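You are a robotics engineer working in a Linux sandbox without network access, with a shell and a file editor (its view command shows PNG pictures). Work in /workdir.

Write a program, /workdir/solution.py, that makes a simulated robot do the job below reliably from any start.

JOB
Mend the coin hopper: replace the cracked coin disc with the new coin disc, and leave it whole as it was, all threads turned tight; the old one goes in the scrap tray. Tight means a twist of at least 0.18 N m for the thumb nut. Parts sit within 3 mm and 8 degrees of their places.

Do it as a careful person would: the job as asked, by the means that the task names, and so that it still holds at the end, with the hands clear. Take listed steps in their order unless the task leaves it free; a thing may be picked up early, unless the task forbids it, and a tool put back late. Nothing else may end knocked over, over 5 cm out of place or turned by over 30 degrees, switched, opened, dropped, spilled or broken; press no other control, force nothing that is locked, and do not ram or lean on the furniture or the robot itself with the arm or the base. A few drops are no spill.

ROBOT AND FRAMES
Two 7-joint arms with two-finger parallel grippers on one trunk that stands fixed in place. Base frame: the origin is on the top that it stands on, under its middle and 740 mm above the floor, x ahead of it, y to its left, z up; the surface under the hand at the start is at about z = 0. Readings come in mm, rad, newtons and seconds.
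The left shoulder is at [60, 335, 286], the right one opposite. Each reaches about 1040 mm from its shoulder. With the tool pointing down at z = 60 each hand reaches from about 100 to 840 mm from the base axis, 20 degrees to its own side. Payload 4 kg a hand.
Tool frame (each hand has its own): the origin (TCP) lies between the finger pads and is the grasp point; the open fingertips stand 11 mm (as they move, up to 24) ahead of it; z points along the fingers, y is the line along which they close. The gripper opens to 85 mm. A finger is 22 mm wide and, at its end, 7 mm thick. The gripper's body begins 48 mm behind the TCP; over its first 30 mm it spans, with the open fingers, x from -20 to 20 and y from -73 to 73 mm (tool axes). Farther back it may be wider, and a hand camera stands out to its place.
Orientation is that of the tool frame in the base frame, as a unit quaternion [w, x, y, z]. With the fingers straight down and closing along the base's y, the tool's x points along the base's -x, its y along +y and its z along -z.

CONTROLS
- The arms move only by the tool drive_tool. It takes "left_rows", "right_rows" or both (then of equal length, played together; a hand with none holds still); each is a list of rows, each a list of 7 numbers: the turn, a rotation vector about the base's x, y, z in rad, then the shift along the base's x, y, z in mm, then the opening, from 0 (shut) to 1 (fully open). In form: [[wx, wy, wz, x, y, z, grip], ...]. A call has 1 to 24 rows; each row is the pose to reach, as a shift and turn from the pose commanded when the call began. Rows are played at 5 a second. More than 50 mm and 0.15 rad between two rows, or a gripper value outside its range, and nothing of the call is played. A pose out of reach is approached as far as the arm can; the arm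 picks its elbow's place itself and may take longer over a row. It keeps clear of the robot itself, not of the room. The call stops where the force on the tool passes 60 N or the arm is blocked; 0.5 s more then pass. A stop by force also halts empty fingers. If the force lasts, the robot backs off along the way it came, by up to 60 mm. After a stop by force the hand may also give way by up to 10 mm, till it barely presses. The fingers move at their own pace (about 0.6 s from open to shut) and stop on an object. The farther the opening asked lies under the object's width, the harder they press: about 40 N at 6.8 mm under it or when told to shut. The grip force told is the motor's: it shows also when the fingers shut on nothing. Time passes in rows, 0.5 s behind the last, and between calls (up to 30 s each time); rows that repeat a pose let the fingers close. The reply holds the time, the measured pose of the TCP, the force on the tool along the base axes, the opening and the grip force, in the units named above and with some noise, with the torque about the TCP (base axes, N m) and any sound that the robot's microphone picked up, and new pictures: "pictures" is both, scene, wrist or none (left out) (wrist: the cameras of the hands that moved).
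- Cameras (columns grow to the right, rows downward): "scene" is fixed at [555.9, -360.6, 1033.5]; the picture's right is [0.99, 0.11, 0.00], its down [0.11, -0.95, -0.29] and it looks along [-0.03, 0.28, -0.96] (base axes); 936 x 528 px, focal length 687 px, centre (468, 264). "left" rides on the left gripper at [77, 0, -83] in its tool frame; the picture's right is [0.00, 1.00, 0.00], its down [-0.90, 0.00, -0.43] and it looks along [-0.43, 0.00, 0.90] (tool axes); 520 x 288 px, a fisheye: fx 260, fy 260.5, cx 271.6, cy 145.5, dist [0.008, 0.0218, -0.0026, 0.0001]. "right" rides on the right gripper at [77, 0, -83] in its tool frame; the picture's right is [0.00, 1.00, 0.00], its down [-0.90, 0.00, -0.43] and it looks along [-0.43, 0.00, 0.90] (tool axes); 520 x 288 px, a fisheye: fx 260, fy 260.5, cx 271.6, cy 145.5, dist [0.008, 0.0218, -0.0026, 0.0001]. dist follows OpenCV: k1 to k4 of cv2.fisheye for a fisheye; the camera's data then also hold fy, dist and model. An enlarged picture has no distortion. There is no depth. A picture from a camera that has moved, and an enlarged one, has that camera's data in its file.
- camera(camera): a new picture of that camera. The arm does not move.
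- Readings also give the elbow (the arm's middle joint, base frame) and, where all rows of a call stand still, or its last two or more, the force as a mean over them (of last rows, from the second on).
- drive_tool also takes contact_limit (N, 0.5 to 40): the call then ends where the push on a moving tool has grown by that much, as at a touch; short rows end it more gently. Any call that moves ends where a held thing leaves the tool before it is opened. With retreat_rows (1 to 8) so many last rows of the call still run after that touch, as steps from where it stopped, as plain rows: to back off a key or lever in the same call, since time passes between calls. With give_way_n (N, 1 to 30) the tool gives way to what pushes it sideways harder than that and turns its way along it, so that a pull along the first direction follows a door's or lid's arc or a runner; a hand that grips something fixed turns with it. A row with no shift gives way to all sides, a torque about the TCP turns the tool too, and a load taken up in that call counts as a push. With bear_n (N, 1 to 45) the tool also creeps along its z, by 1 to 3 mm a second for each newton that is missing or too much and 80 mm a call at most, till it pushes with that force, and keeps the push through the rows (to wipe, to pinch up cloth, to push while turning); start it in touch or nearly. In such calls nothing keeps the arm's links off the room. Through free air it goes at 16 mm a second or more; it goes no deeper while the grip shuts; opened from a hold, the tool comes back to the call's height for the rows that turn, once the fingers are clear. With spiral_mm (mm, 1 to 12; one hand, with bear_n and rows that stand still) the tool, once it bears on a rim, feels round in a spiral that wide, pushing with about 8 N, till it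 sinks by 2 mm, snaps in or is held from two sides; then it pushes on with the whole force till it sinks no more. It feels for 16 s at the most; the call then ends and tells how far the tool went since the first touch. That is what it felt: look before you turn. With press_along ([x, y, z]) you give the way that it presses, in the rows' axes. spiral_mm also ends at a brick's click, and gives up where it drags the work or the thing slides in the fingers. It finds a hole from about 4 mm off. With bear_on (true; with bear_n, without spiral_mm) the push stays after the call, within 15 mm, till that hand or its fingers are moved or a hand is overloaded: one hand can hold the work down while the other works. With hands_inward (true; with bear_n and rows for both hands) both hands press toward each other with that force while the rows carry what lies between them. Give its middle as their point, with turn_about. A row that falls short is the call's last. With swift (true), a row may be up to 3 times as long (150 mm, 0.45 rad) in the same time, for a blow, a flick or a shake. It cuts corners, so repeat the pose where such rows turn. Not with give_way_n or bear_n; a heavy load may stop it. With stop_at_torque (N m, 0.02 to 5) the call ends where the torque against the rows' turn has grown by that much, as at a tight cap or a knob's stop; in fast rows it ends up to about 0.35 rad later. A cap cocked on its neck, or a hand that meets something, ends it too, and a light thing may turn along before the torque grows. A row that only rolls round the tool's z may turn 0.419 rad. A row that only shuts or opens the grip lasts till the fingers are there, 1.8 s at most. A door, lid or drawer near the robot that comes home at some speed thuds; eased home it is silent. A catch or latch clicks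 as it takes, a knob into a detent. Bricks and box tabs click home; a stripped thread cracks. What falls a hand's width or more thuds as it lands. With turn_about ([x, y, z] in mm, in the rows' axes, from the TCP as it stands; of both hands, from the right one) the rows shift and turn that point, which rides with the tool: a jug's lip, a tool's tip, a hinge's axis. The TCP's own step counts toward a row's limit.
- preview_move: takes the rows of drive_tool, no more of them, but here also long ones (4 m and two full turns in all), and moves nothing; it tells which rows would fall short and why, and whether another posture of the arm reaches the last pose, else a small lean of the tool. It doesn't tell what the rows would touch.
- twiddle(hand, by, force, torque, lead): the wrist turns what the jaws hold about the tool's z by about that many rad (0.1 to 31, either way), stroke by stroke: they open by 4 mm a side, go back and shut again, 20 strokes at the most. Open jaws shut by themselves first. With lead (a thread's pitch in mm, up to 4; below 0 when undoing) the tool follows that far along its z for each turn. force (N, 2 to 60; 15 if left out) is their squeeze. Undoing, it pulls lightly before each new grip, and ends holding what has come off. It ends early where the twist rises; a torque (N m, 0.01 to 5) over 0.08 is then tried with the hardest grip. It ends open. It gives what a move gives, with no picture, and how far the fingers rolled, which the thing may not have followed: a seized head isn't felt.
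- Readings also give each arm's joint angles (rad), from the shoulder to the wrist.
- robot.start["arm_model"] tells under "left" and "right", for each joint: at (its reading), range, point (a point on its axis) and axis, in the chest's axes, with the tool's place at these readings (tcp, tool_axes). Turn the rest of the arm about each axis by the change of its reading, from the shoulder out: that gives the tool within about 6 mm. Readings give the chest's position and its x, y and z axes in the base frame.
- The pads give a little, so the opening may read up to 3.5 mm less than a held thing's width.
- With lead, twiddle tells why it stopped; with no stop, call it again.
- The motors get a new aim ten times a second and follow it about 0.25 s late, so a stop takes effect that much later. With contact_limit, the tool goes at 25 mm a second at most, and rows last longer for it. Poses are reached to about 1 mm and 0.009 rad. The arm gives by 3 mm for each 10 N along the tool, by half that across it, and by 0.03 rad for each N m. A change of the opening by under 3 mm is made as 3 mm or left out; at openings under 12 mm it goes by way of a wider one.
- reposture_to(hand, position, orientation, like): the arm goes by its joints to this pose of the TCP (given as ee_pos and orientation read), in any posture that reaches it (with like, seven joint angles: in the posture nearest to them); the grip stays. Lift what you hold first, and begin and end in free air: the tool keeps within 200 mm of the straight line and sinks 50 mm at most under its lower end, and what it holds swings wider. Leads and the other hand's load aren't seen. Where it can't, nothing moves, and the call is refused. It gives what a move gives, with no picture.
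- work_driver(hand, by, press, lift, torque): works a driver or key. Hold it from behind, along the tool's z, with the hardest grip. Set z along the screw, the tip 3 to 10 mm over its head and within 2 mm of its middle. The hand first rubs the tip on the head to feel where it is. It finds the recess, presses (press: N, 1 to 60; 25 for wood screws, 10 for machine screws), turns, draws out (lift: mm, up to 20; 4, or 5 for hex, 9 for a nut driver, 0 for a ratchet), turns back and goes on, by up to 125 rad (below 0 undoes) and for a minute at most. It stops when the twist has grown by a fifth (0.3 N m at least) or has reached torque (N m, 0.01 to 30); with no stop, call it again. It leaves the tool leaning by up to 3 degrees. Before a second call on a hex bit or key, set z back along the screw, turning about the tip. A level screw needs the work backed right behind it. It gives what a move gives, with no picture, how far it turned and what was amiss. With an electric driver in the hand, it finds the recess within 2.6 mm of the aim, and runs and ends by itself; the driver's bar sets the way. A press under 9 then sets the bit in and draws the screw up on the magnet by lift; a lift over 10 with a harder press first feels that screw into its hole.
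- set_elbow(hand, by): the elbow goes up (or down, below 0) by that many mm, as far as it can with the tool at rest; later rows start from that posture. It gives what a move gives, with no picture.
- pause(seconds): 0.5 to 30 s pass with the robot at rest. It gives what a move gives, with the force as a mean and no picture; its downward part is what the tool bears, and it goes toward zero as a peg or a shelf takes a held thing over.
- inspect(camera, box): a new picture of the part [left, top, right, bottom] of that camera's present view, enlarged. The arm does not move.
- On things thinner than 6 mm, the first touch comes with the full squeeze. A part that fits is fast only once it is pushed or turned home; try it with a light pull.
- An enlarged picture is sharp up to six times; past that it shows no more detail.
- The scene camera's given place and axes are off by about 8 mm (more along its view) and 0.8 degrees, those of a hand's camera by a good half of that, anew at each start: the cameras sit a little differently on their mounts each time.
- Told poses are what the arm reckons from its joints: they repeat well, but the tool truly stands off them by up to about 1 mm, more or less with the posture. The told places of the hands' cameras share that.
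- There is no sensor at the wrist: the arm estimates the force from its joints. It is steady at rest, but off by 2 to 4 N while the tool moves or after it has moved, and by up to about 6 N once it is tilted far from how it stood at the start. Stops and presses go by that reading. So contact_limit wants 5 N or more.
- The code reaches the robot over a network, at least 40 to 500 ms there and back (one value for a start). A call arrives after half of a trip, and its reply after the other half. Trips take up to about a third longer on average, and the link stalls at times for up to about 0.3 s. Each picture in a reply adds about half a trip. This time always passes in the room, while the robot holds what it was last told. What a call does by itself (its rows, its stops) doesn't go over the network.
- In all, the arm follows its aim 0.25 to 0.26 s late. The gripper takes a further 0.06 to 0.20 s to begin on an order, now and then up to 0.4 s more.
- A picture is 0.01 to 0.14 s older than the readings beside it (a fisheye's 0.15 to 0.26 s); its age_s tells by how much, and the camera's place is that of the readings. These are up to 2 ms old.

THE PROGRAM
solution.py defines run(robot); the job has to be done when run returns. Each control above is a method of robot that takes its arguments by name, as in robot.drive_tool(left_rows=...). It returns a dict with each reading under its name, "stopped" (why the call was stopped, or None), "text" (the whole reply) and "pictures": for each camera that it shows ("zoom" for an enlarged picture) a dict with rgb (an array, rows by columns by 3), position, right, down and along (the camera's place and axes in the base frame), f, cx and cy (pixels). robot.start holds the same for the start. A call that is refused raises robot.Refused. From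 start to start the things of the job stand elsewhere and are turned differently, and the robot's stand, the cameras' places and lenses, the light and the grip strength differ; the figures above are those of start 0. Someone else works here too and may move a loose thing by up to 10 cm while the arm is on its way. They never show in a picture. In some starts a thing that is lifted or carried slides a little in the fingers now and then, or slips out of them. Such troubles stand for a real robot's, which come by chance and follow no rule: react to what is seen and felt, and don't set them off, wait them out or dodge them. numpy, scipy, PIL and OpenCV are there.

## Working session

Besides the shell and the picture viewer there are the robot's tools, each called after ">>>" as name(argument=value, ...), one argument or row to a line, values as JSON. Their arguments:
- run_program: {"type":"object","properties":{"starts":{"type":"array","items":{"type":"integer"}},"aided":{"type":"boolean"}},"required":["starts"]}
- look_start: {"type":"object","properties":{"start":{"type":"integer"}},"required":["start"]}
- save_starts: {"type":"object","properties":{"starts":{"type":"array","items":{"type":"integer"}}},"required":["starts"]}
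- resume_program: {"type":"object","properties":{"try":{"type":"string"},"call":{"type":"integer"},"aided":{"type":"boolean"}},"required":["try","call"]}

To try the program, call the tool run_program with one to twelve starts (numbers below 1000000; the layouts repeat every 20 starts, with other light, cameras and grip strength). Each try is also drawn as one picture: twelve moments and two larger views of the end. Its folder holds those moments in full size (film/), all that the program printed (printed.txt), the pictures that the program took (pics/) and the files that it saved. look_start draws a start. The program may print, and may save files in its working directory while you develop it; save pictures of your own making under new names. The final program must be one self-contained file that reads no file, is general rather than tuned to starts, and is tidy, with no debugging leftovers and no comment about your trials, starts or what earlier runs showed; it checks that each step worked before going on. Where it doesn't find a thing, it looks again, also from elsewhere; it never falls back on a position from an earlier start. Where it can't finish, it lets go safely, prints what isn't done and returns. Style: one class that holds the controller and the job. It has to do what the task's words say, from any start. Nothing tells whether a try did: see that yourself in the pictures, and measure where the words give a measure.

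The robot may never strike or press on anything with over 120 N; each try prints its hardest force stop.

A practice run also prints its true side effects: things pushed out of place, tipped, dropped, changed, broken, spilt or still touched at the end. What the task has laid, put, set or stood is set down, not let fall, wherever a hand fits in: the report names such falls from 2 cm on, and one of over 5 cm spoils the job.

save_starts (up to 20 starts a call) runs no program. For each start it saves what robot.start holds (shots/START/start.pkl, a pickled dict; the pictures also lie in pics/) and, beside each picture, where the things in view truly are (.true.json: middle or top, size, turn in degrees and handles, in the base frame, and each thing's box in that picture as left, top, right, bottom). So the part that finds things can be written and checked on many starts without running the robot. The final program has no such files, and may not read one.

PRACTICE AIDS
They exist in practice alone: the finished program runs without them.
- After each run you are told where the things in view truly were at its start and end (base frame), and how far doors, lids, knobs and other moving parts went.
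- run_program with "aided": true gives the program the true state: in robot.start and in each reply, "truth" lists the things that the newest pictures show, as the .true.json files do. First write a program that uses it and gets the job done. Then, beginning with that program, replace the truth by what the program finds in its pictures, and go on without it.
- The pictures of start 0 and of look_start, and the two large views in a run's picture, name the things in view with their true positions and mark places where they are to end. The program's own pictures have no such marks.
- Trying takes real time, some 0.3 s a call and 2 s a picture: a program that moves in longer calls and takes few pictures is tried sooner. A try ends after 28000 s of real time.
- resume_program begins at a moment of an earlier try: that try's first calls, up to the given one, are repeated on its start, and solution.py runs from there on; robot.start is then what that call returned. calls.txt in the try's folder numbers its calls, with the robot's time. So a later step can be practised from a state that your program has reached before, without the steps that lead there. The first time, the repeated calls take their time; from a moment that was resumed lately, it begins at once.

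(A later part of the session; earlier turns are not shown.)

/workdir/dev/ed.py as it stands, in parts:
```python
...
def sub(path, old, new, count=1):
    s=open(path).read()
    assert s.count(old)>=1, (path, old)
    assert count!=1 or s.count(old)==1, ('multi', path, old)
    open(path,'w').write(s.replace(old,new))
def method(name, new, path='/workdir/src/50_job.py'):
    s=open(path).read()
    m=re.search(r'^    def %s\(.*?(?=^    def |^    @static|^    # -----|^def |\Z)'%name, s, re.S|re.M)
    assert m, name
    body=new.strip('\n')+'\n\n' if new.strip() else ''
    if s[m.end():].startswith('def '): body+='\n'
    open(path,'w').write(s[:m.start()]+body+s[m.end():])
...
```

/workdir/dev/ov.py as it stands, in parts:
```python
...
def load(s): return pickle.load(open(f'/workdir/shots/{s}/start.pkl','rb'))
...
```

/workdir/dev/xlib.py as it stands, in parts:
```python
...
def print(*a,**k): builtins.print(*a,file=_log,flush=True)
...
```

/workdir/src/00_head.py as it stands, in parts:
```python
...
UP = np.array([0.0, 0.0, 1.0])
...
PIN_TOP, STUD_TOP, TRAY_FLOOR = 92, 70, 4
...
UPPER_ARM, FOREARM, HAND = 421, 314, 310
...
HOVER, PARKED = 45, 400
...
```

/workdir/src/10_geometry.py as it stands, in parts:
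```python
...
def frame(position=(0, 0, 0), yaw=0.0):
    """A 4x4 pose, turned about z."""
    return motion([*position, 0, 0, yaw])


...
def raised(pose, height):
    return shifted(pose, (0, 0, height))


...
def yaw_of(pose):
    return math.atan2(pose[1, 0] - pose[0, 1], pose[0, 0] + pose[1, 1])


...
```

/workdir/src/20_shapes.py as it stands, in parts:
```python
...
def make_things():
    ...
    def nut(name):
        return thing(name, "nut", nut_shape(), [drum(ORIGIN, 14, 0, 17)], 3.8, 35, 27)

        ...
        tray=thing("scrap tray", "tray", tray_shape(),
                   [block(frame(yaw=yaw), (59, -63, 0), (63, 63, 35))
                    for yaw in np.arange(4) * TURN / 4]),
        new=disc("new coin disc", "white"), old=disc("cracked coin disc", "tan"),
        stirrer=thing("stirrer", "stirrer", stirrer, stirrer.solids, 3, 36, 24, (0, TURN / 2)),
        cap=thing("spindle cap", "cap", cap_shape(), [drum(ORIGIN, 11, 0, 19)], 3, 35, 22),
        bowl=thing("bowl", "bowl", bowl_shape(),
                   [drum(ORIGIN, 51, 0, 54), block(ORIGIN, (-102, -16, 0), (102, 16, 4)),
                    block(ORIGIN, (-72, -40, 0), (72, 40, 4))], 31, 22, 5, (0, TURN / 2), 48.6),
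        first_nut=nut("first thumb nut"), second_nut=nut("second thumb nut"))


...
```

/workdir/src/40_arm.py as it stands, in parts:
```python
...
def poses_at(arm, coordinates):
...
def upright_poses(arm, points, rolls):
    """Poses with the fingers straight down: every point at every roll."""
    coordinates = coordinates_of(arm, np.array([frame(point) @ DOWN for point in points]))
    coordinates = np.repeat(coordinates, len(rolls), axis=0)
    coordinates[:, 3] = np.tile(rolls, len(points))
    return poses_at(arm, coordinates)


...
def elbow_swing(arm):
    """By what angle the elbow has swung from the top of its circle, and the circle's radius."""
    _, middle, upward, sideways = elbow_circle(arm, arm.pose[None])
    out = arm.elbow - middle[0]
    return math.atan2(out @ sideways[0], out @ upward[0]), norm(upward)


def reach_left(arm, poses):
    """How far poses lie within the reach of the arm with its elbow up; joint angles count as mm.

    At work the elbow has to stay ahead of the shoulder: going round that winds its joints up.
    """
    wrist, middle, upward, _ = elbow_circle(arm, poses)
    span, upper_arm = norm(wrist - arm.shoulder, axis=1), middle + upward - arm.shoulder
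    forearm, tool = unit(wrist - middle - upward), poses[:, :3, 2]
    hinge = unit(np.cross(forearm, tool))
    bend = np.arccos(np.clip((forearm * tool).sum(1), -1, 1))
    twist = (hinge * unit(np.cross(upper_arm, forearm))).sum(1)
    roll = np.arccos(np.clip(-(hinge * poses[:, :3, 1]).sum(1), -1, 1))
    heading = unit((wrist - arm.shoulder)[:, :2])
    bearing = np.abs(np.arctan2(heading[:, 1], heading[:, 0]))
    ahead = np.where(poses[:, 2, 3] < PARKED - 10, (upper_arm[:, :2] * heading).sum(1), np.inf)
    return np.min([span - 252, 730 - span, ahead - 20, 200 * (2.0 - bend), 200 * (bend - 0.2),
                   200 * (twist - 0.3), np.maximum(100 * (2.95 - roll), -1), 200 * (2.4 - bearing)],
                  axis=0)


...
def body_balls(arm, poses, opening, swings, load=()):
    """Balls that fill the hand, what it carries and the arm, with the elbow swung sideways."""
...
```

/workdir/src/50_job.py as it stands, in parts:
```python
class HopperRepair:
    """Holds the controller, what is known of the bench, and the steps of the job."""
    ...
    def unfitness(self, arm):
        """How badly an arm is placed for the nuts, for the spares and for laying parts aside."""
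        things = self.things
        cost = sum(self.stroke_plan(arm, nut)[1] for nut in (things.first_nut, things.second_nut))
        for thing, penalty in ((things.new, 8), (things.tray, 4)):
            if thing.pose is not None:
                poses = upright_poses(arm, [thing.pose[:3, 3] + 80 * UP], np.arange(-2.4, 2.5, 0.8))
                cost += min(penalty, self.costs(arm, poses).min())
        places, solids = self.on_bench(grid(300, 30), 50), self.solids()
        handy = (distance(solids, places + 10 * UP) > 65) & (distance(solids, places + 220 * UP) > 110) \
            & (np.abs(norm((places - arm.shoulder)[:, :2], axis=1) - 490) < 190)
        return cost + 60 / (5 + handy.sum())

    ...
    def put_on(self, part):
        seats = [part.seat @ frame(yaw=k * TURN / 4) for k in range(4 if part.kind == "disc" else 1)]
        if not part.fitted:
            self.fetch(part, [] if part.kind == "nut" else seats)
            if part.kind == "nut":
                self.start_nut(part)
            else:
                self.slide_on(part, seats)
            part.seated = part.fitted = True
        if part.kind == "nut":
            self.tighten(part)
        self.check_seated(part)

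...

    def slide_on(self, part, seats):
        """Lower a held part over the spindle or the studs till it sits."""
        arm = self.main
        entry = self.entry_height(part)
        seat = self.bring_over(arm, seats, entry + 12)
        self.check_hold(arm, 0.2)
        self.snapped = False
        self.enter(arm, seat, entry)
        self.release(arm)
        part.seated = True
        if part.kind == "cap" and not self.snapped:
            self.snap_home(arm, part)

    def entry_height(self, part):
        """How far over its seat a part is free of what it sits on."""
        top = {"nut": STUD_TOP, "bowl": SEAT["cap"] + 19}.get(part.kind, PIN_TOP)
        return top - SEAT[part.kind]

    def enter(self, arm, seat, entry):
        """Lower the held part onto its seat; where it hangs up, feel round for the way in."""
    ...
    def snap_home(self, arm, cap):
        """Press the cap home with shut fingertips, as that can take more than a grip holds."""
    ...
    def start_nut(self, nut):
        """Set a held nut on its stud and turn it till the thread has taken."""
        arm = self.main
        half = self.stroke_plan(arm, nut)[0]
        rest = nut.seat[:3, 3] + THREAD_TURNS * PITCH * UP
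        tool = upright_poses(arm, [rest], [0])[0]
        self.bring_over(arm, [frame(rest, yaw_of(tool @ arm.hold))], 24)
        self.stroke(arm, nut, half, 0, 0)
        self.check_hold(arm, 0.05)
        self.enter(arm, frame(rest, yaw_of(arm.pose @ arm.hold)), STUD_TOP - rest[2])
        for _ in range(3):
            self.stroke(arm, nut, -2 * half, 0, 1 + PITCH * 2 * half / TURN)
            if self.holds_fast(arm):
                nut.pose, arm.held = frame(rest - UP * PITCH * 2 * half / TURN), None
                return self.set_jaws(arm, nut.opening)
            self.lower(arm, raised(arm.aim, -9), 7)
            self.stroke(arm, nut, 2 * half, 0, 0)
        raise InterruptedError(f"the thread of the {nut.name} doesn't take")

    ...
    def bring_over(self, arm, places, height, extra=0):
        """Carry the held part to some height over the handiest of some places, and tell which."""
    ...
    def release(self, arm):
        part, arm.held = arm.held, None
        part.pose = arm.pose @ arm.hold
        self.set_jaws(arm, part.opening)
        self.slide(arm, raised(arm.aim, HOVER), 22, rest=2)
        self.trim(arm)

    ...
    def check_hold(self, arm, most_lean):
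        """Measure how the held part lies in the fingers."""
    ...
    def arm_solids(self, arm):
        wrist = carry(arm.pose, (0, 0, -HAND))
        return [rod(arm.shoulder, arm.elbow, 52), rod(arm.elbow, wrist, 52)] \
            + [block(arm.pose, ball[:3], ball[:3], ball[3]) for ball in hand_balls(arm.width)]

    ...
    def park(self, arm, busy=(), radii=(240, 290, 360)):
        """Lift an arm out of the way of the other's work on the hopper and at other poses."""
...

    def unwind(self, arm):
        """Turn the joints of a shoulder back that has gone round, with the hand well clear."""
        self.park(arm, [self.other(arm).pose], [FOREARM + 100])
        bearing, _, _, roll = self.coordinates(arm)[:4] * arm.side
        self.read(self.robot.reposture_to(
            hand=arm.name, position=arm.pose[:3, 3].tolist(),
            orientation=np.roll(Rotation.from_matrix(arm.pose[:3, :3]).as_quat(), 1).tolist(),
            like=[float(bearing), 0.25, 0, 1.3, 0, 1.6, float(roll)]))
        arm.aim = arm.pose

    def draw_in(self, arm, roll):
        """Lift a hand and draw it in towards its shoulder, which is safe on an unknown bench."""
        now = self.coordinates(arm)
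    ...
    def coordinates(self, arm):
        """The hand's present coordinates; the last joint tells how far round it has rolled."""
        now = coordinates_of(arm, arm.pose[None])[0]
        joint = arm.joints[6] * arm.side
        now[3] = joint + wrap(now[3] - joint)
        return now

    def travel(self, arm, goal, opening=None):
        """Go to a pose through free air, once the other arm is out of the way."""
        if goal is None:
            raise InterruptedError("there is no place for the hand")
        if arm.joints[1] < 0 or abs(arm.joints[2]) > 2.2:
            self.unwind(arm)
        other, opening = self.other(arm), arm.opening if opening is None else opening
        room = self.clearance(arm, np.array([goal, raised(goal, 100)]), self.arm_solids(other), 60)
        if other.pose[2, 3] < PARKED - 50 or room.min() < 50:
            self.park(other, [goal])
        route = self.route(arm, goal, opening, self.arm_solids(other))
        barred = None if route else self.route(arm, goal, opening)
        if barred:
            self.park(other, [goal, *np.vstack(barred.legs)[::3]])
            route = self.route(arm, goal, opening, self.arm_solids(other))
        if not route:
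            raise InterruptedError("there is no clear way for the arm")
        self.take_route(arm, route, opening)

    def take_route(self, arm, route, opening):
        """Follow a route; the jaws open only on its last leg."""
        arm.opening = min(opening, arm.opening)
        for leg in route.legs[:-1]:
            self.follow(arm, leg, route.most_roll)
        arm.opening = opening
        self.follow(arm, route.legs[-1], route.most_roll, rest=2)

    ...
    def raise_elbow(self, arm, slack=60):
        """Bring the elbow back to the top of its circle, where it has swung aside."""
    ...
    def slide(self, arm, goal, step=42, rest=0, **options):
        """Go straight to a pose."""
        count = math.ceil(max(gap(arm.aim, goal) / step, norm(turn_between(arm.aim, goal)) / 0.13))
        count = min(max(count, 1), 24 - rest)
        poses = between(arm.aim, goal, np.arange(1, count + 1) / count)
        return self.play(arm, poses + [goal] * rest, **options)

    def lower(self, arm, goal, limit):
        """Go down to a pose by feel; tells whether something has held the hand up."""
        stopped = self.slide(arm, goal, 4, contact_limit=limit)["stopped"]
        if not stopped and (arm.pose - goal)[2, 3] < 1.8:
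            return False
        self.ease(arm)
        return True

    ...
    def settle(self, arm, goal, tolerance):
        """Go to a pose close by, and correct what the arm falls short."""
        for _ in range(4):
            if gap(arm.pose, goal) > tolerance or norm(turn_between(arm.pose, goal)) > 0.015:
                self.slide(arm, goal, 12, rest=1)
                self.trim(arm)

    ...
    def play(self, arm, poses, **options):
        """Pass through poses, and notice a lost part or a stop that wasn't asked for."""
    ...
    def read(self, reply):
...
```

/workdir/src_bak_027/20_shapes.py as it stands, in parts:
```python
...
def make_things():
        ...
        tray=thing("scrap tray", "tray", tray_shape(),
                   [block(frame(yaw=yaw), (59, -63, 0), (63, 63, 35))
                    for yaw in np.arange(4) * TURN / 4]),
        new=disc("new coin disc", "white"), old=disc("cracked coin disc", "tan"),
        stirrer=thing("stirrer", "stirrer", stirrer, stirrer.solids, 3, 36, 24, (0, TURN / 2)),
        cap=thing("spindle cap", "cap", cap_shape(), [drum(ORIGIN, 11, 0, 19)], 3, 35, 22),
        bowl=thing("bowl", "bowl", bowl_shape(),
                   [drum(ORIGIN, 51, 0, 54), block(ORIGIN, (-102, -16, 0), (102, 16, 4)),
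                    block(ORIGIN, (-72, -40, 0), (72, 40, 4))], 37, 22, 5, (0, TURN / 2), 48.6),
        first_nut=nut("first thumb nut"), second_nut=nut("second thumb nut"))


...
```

>>> save_starts(
  starts=[113,133,153,173,193,107,127,147,167,187,106,126,146,166,115,135,155,109,129,119],
)

```text
shots/113: start.pkl, pics/000_scene.true.json, pics/000_right.true.json, pics/000_left.true.json
shots/133: start.pkl, pics/000_scene.true.json, pics/000_right.true.json, pics/000_left.true.json
shots/153: start.pkl, pics/000_scene.true.json, pics/000_right.true.json, pics/000_left.true.json
shots/173: start.pkl, pics/000_scene.true.json, pics/000_right.true.json, pics/000_left.true.json
shots/193: start.pkl, pics/000_scene.true.json, pics/000_right.true.json, pics/000_left.true.json
shots/107: start.pkl, pics/000_scene.true.json, pics/000_right.true.json, pics/000_left.true.json
shots/127: start.pkl, pics/000_scene.true.json, pics/000_right.true.json, pics/000_left.true.json
shots/147: start.pkl, pics/000_scene.true.json, pics/000_right.true.json, pics/000_left.true.json
shots/167: start.pkl, pics/000_scene.true.json, pics/000_right.true.json, pics/000_left.true.json
shots/187: start.pkl, pics/000_scene.true.json, pics/000_right.true.json, pics/000_left.true.json
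shots/106: start.pkl, pics/000_scene.true.json, pics/000_right.true.json, pics/000_left.true.json
shots/126: start.pkl, pics/000_scene.true.json, pics/000_right.true.json, pics/000_left.true.json
shots/146: start.pkl, pics/000_scene.true.json, pics/000_right.true.json, pics/000_left.true.json
shots/166: start.pkl, pics/000_scene.true.json, pics/000_right.true.json, pics/000_left.true.json
shots/115: start.pkl, pics/000_scene.true.json, pics/000_right.true.json, pics/000_left.true.json
shots/135: start.pkl, pics/000_scene.true.json, pics/000_right.true.json, pics/000_left.true.json
shots/155: start.pkl, pics/000_scene.true.json, pics/000_right.true.json, pics/000_left.true.json
shots/109: start.pkl, pics/000_scene.true.json, pics/000_right.true.json, pics/000_left.true.json
shots/129: start.pkl, pics/000_scene.true.json, pics/000_right.true.json, pics/000_left.true.json
shots/119: start.pkl, pics/000_scene.true.json, pics/000_right.true.json, pics/000_left.true.json
```

```bash
cd /workdir && python3 -c "
exec(open('dev/dl.py').read())
np.set_printoptions(precision=1,suppress=True,linewidth=200)
for n in [13,53,73,113, 133, 153, 173, 193, 107, 127, 147, 167, 187, 106, 126, 146, 166, 115, 135, 155, 109, 129, 119]:
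    s=pickle.load(open(f'shots/{n}/start.pkl','rb'))
    J=HopperRepair(Record(start=s))
    print(n, *[f\"{np.array(a.joints)[:3]} c{J.coordinates(a)[:4]} sw{elbow_swing(a)[0]:.1f}\".replace('  ',' ').replace('  ',' ') for a in J.arms.values()])
"
```

```text
13 [ 0.4 0.7 -0.4] c[ -0.5 565. 297.3 -2.6] sw-0.3 [-0.9 0.7 -1.6] c[ 0. 371.1 301.4 3.1] sw1.0
53 [ 0.6 0.5 -0.1] c[ -0.7 525. 393. -2.4] sw-0.1 [-0.9 0.7 -1.6] c[ 0. 373.3 303.6 3.1] sw0.9
73 [0.7 0.5 0.1] c[ -0.7 531.8 379.7 -2.4] sw0.0 [-0.9 0.7 -1.6] c[ 0. 372.7 288. 3.1] sw1.0
113 [ 0.6 0.7 -0.2] c[ -0.6 599.8 304.2 -2.5] sw-0.2 [-2.2 -0.7 -1.3] c[ -0.1 332. 317. -3. ] sw-1.1
133 [ 0.5 0.4 -0.2] c[ -0.6 491.2 393.2 -2.5] sw-0.2 [ 1.6 -0.4 1. ] c[ 0.1 275.2 391.6 3.1] sw0.7
153 [ 0.5 0.4 -0.1] c[ -0.6 480.3 392.4 -2.5] sw-0.1 [0.3 0.2 0.9] c[ -0.3 388.3 310.1 -2.8] sw-0.3
173 [ 0.6 0.7 -0.2] c[ -0.6 600.8 295.5 -2.5] sw-0.1 [0.5 0.3 1.2] c[ -0.3 390. 378. -2.8] sw-0.4
193 [ 0.3 0.6 -0.4] c[ -0.5 554. 297.5 -2.6] sw-0.3 [0.5 0.4 1.1] c[ -0.2 423.6 316.6 -2.9] sw-0.5
107 [ 0.5 0.7 -0.1] c[ -0.6 583.9 318.5 -2.5] sw-0.1 [0.6 0.3 0.9] c[ -0.1 385.2 286.8 -3. ] sw-0.3
127 [ 0.5 0.7 -0.2] c[ -0.6 577.6 299.7 -2.6] sw-0.2 [ 1.9 -0.5 1.2] c[ 0.2 301.6 391.5 3. ] sw0.8
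147 [ 0.5 0.4 -0.1] c[ -0.6 490.3 393. -2.5] sw-0.1 [0.5 0.5 1.2] c[ -0.3 430.9 355.1 -2.9] sw-0.6
167 [ 0.6 0.5 -0.1] c[ -0.7 525.5 393.5 -2.4] sw-0.1 [ 1.9 -0.7 1.3] c[ -0.1 336.4 320.3 3.3] sw1.0
187 [ 0.5 0.4 -0.2] c[ -0.6 485.2 393.3 -2.5] sw-0.1 [ 2. -0.5 1.2] c[ 0.2 307.7 387.2 3. ] sw0.8
106 [-0.9 0.5 -1.4] c[ -0. 380.6 305.8 -3.1] sw-0.7 [ 0.7 0.3 -0. ] c[ 0.8 430.2 378.7 2.4] sw0.0
126 [-0.9 0.6 -1.6] c[ -0.1 384.2 369.2 -3.1] sw-0.9 [ 0.6 0.3 -0.2] c[ 0.7 422.4 322.5 2.4] sw0.1
146 [0.5 0.4 0.9] c[ 0.1 445.8 333.5 3.1] sw0.4 [ 0.7 0.3 -0.1] c[ 0.8 434.7 309.6 2.4] sw0.0
166 [-0.7 0.2 -0.9] c[ -0. 372.7 355.8 -3.1] sw-0.3 [0.8 0.3 0. ] c[ 0.8 430.3 391.1 2.4] sw0.0
115 [0.1 0.3 0.6] c[ 0.4 411.8 372.3 2.8] sw0.2 [0.8 0.4 0. ] c[ 0.8 469.2 384. 2.3] sw-0.0
135 [0.2 0.4 0.6] c[ 0.2 442.3 292.2 3. ] sw0.2 [ 0.7 0.3 -0. ] c[ 0.8 442.9 383. 2.4] sw0.0
155 [0.2 0.4 0.6] c[ 0.2 464.9 285.1 2.9] sw0.3 [0.8 0.4 0. ] c[ 0.8 468.2 289.3 2.3] sw0.0
109 [0.5 0.3 1.1] c[ 0.3 397.8 351.7 2.9] sw0.4 [0.8 0.4 0. ] c[ 0.8 461.9 362.3 2.3] sw0.0
129 [-0.1 0.1 0.4] c[ 0.5 339.9 323.7 2.7] sw0.0 [ 0.8 0.4 -0. ] c[ 0.8 469.9 315.9 2.3] sw0.0
119 [0.5 0.3 1.1] c[ 0.2 410.7 369. 2.9] sw0.5 [0.9 0.4 0.1] c[ 0.9 482.7 310. 2.3] sw-0.0
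```

View /workdir/runs/033_start107/film.png

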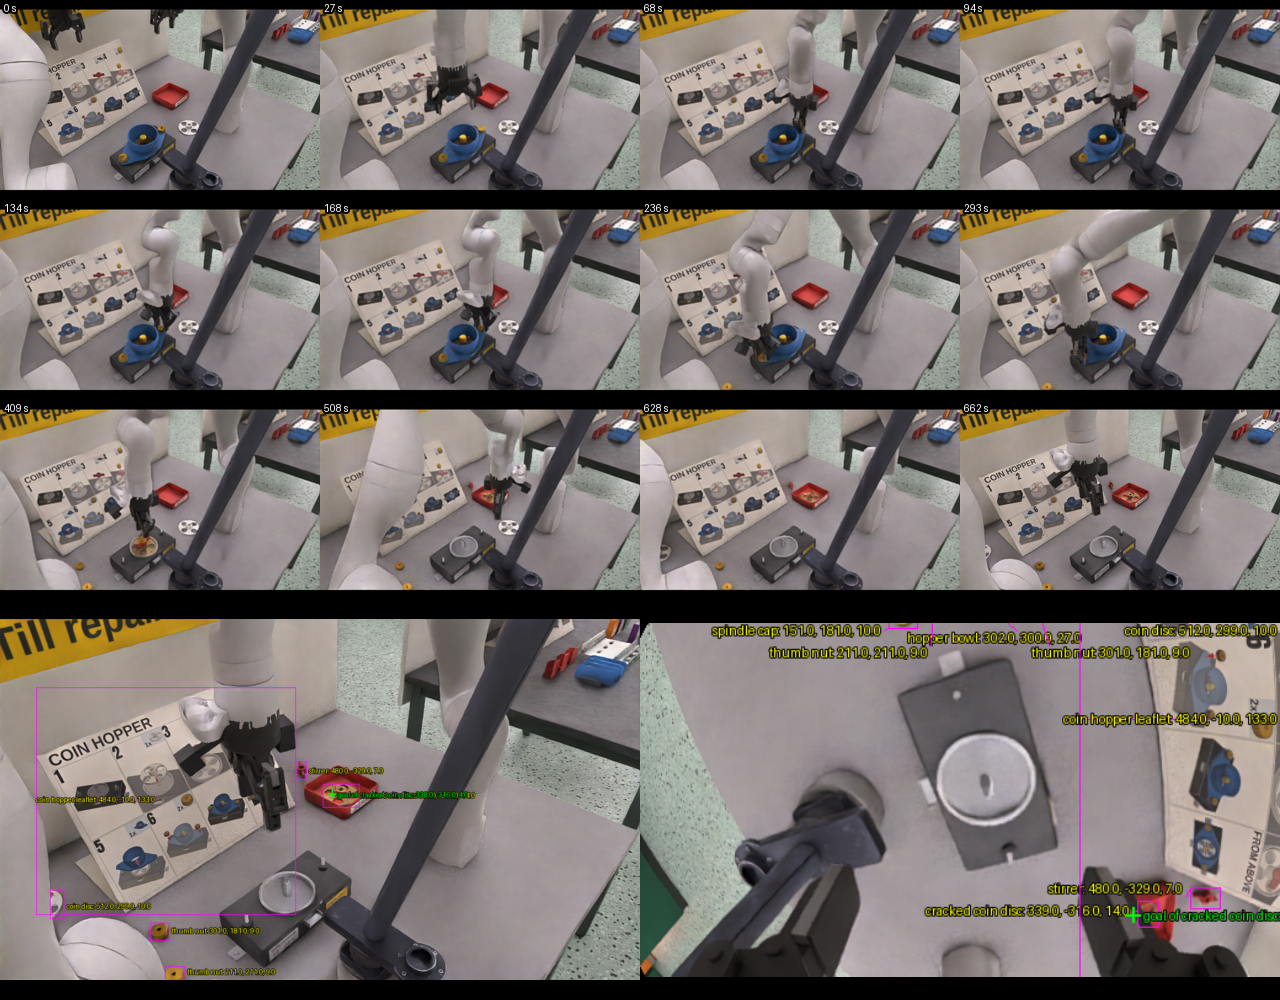

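```bash
cd /workdir && head -12 runs/033_start107/log.txt | grep -E "SIGHT|LEAF"; python3 dev/mock.py 107 | head -5;  BIAS_R=20 python3 dev/mock.py 107 -v | grep -E "==|down|Trou|Stop"
```

```text
   SIGHT hopper share 0.84/0.81 cpu 2.4 [169.  -14.3  -8. ] -90.5 lean 0.6 
   LEAFLET True [np.float64(0.8366013071895425), np.float64(0.4421965317919075)] [363.1 -19.8] []
   SIGHT new coin disc share 0.87/0.95 cpu 0.5 [ 142.  -234.2   -7.4] 37.7 lean 0.6 
   SIGHT scrap tray share 0.63/1.00 cpu 0.3 [ 334.2 -343.1  -17. ] 2.0 lean 1.1 
== 107 left [17.7, 20.1] t 937 cpu 11 leaf(27,194,l,10,-0.0) reach -1 parks ['[  85. -694.]', '[  85. -694.]']
The hopper is mended.
== 107 right [17.7, 20.1] t 602 cpu 12 trunk(39,277,l,4,0.5) leaf(25,0,l,12,-0.0) reach 1 parks ['[418. 371.]', '[ 85. 694.]', '[ 85. 694.]', '[  85. -694.]', '[  85. -694.]', '[  85. -694.]', '[  85. -694.]', '[ 85. 694.]']
Stopped: the new coin disc is out of reach. Not done: fit the new coin disc; fit the stirrer; fit the spindle cap; fit the bowl; fit the first thumb nut; fit the second thumb nut; clear the hands
      down right first thumb nut [210. 210.] 0
      down right second thumb nut [300. 180.] 0
      down right bowl [300. 300.] 0
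      down right spindle cap [150. 180.] 0
      down right stirrer [ 480. -390.] 0
      down right cracked coin disc [ 346. -316.] 0
      down left new coin disc [510. 300.] 0
      down left new coin disc [510. 300.] 0
      down left new coin disc [510. 300.] 0
```

```bash
cd /workdir && cat dev/ed.py && python3 - <<'E'
exec(open('/workdir/dev/ed.py').read())
sub(S, "4))], 31, 22, 5,", "4))], 37, 22, 5,")
method('slide_on', '''    def slide_on(self, part, seats):
        """Lower a held part over the spindle or the studs; where it hangs up, try a little aside."""
        arm = self.main
        seat = self.bring_over(arm, seats, self.entry_height(part) + 12)
        self.snapped = False
        for x, y, turn in 1.2 * np.vstack([np.zeros((2, 3)), np.eye(3), -np.eye(3)]):
            self.check_hold(arm, 0.2)
            if self.enter(arm, seat @ frame((x, y, 0), turn / part.shape.radius)):
                break
        else:
            raise InterruptedError(f"the {part.name} doesn't go down onto its seat")
        self.release(arm)
        part.seated = True
        if part.kind == "cap" and not self.snapped:
            self.snap_home(arm, part)
''')
method('enter', '''    def enter(self, arm, seat):
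        """Lower the held part onto its seat by feel, or else draw it back; tells whether it sits.

        The bowl isn't pressed to find its way in: held by its wall, it would tip.
        """
        part, goal = arm.held, seat @ inv(arm.hold)
        ready = raised(goal, (STUD_TOP if part.kind in ("bowl", "nut") else PIN_TOP) + 3 - seat[2, 3])

        def sits():
            return (arm.pose @ arm.hold - seat)[2, 3] < (3.5 if part.kind == "cap" else 2)

        self.settle(arm, ready, 0.35)
        self.lower(arm, raised(goal, -3), 7)
        for force in (10, 16):
            if not sits() and part.kind != "bowl":
                self.play(arm, [arm.aim] * 2, bear_n=force, spiral_mm=4, press_along=[0, 0, -1])
        if not sits():
            self.slide(arm, raised(ready, 10), 6, rest=1)
        return sits()
''')
sub(J, '''        self.enter(arm, frame(rest, yaw_of(arm.pose @ arm.hold)), STUD_TOP - rest[2])
''', '''        if not self.enter(arm, frame(rest, yaw_of(arm.pose @ arm.hold))):
            raise InterruptedError(f"the {nut.name} doesn't go onto its stud")
''')
method('park', '''    def park(self, arm, busy=()):
        """Lift an arm out of the way of the other's work on the hopper and at other poses."""
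        things = self.things
        places = [thing.pose[:3, 3] * (1, 1, 0) + 150 * UP
                  for thing in (things.first_nut, things.second_nut, things.new, things.tray)
                  if thing.pose is not None]
        self.unwind(arm)
        self.go_aloft(arm, [*upright_poses(self.other(arm), places, [0]), *busy])

    def go_aloft(self, arm, busy):
        """Lift a hand to a place near by that is clear of the other arm at some poses."""
        other = self.other(arm)
        work = body_balls(other, np.array(busy), 60, (-0.9, 0.9))[0].reshape(-1, 3)
        roll = np.clip(self.coordinates(arm)[3], -2.6, 2.6)
        poses = poses_at(arm, np.array([(bearing, FOREARM + 80, PARKED, roll, 0, 0)
                                        for bearing in np.arange(-1.5, 1.55, 0.1)]))
        middles = body_balls(arm, poses, arm.opening, (0,))[0]
        apart = norm(middles[:, :, None] - work, axis=-1).min((1, 2))
        costs = self.costs(arm, poses, arm.opening, (-0.15, 0.15)) \\
            + (np.maximum(0, 300 - apart) / 40) ** 2 \\
            + norm(poses[:, :3, 3] - arm.pose[:3, 3], axis=1) / 200
        self.raise_elbow(arm, 25)
        for pose in poses[costs.argsort()][:np.isfinite(costs).sum()]:
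            route = self.route(arm, pose, arm.opening, self.arm_solids(other))
            if route:
                self.take_route(arm, route, arm.opening)
                return self.raise_elbow(arm, 25)
        raise InterruptedError(f"the {arm.name} arm can't make way")
''')
method('unwind', '''    def unwind(self, arm):
        """Turn the joints of a shoulder back if they have gone round."""
        if arm.joints[1] > 0 and abs(arm.joints[2]) < 2.2:
            return
        self.go_aloft(arm, [self.other(arm).pose])
        bearing, _, _, roll = self.coordinates(arm)[:4] * arm.side
        self.read(self.robot.reposture_to(
            hand=arm.name, position=arm.pose[:3, 3].tolist(),
            orientation=np.roll(Rotation.from_matrix(arm.pose[:3, :3]).as_quat(), 1).tolist(),
            like=[float(bearing), 0.25, 0, 1.3, 0, 1.6, float(roll)]))
        arm.aim = arm.pose
''')
sub(J, '''        if arm.joints[1] < 0 or abs(arm.joints[2]) > 2.2:
            self.unwind(arm)
''', '''        self.unwind(arm)
''')
sub(A, '''    ahead = np.where(poses[:, 2, 3] < PARKED - 10, (upper_arm[:, :2] * heading).sum(1), np.inf)
''', '''    ahead = (upper_arm[:, :2] * heading).sum(1)
''')
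sub(A, "    At work the elbow has to stay", "    The elbow has to stay")
sub(J, "((things.new, 8), (things.tray, 4))", "((things.new, 14), (things.tray, 7))")
E
grep -n "SIGHT\|CAL" runs/031_start0/log.txt | sed -n '8p;12,30p' | cut -c1-90; grep -h "CAL" runs/031_start{3,55,75,67}/log.txt runs/033_start{102,115}/log.txt | cut -c1-80
```

```text
import re
def sub(path, old, new, count=1):
    s=open(path).read()
    assert s.count(old)>=1, (path, old)
    assert count!=1 or s.count(old)==1, ('multi', path, old)
    open(path,'w').write(s.replace(old,new))
def method(name, new, path='/workdir/src/50_job.py'):
    s=open(path).read()
    m=re.search(r'^    def %s\(.*?(?=^    def |^    @static|^    # -----|^def |\Z)'%name, s, re.S|re.M)
    assert m, name
    body=new.strip('\n')+'\n\n' if new.strip() else ''
    if s[m.end():].startswith('def '): body+='\n'
    open(path,'w').write(s[:m.start()]+body+s[m.end():])
def function(name, new, path):
    s=open(path).read()
    m=re.search(r'^def %s\(.*?(?=^def |^# -----|^class |\Z)'%name, s, re.S|re.M)
    assert m, name
    body=(new.strip('\n')+('\n\n\n' if m.end()<len(s) else '\n')) if new.strip() else ''
    open(path,'w').write(s[:m.start()]+body+s[m.end():])
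H,G,S,V,A,J=['/workdir/src/'+n+'.py' for n in ('00_head','10_geometry','20_shapes','30_vision','40_arm','50_job')]
30:   CAL [-0.   1.1 -1.3] [ 0.4 -0.1 -0.1] [500.3 -20.    0. ] err [ 0.3 -0.   0. ] yaw 0
126:   SIGHT second thumb nut share 0.34/1.00 cpu 0.1 NONE
129:   SIGHT second thumb nut share 0.40/1.00 cpu 0.1 NONE
131:   SIGHT second thumb nut share 0.38/1.00 cpu 0.1 NONE
135:   SIGHT second thumb nut share 0.31/1.00 cpu 0.1 NONE
138:   SIGHT second thumb nut share 0.40/1.00 cpu 0.1 NONE
140:   SIGHT second thumb nut share 0.35/1.00 cpu 0.1 NONE
144:   SIGHT second thumb nut share 0.31/1.00 cpu 0.1 NONE
146:   SIGHT second thumb nut share 0.26/1.00 cpu 0.1 NONE
148:   SIGHT second thumb nut share 0.03/1.00 cpu 0.1 NONE
151:   SIGHT second thumb nut share 0.39/1.00 cpu 0.1 NONE
153:   SIGHT second thumb nut share 0.40/1.00 cpu 0.1 NONE
155:   SIGHT second thumb nut share 0.37/1.00 cpu 0.1 NONE
159:   SIGHT second thumb nut share 0.31/1.00 cpu 0.1 NONE
161:   SIGHT second thumb nut share 0.05/0.84 cpu 0.1 NONE
164:   SIGHT second thumb nut share 0.39/1.00 cpu 0.1 NONE
166:   SIGHT second thumb nut share 0.39/1.00 cpu 0.1 NONE
168:   SIGHT second thumb nut share 0.37/1.00 cpu 0.1 NONE
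172:   SIGHT second thumb nut share 0.30/1.00 cpu 0.1 NONE
176:   SIGHT second thumb nut share 0.37/1.00 cpu 0.1 NONE
   CAL [ 2.4  0.5 -2.5] [ 0.5  0.1 -0.2] [599.6  19.1   0. ] err [-0.4 -0.9  0. 
   CAL [-1.5 -1.8  0.9] [ 0.3  0.1 -0.1] [340.  155.3   0. ] err [ 1.  -0.7  0. 
   CAL [ 3.3 -3.   5.1] [0.4 0.4 0.2] [339.7 154.5   0. ] err [ 0.7 -1.5  0. ] y
   CAL [1.5 1.8 2.7] [0. 0. 0.] [179.8   0.2   0. ] err [-0.2  0.2  0. ] yaw -0.
   CAL [ 1.7 -1.5 -4.2] [ 0.1 -0.1 -0.4] [401.2 -20.2   0. ] 
   CAL [1.  1.9 4.3] [-0.  -0.3  0.3] [339.9 155.6   0. ] 
```

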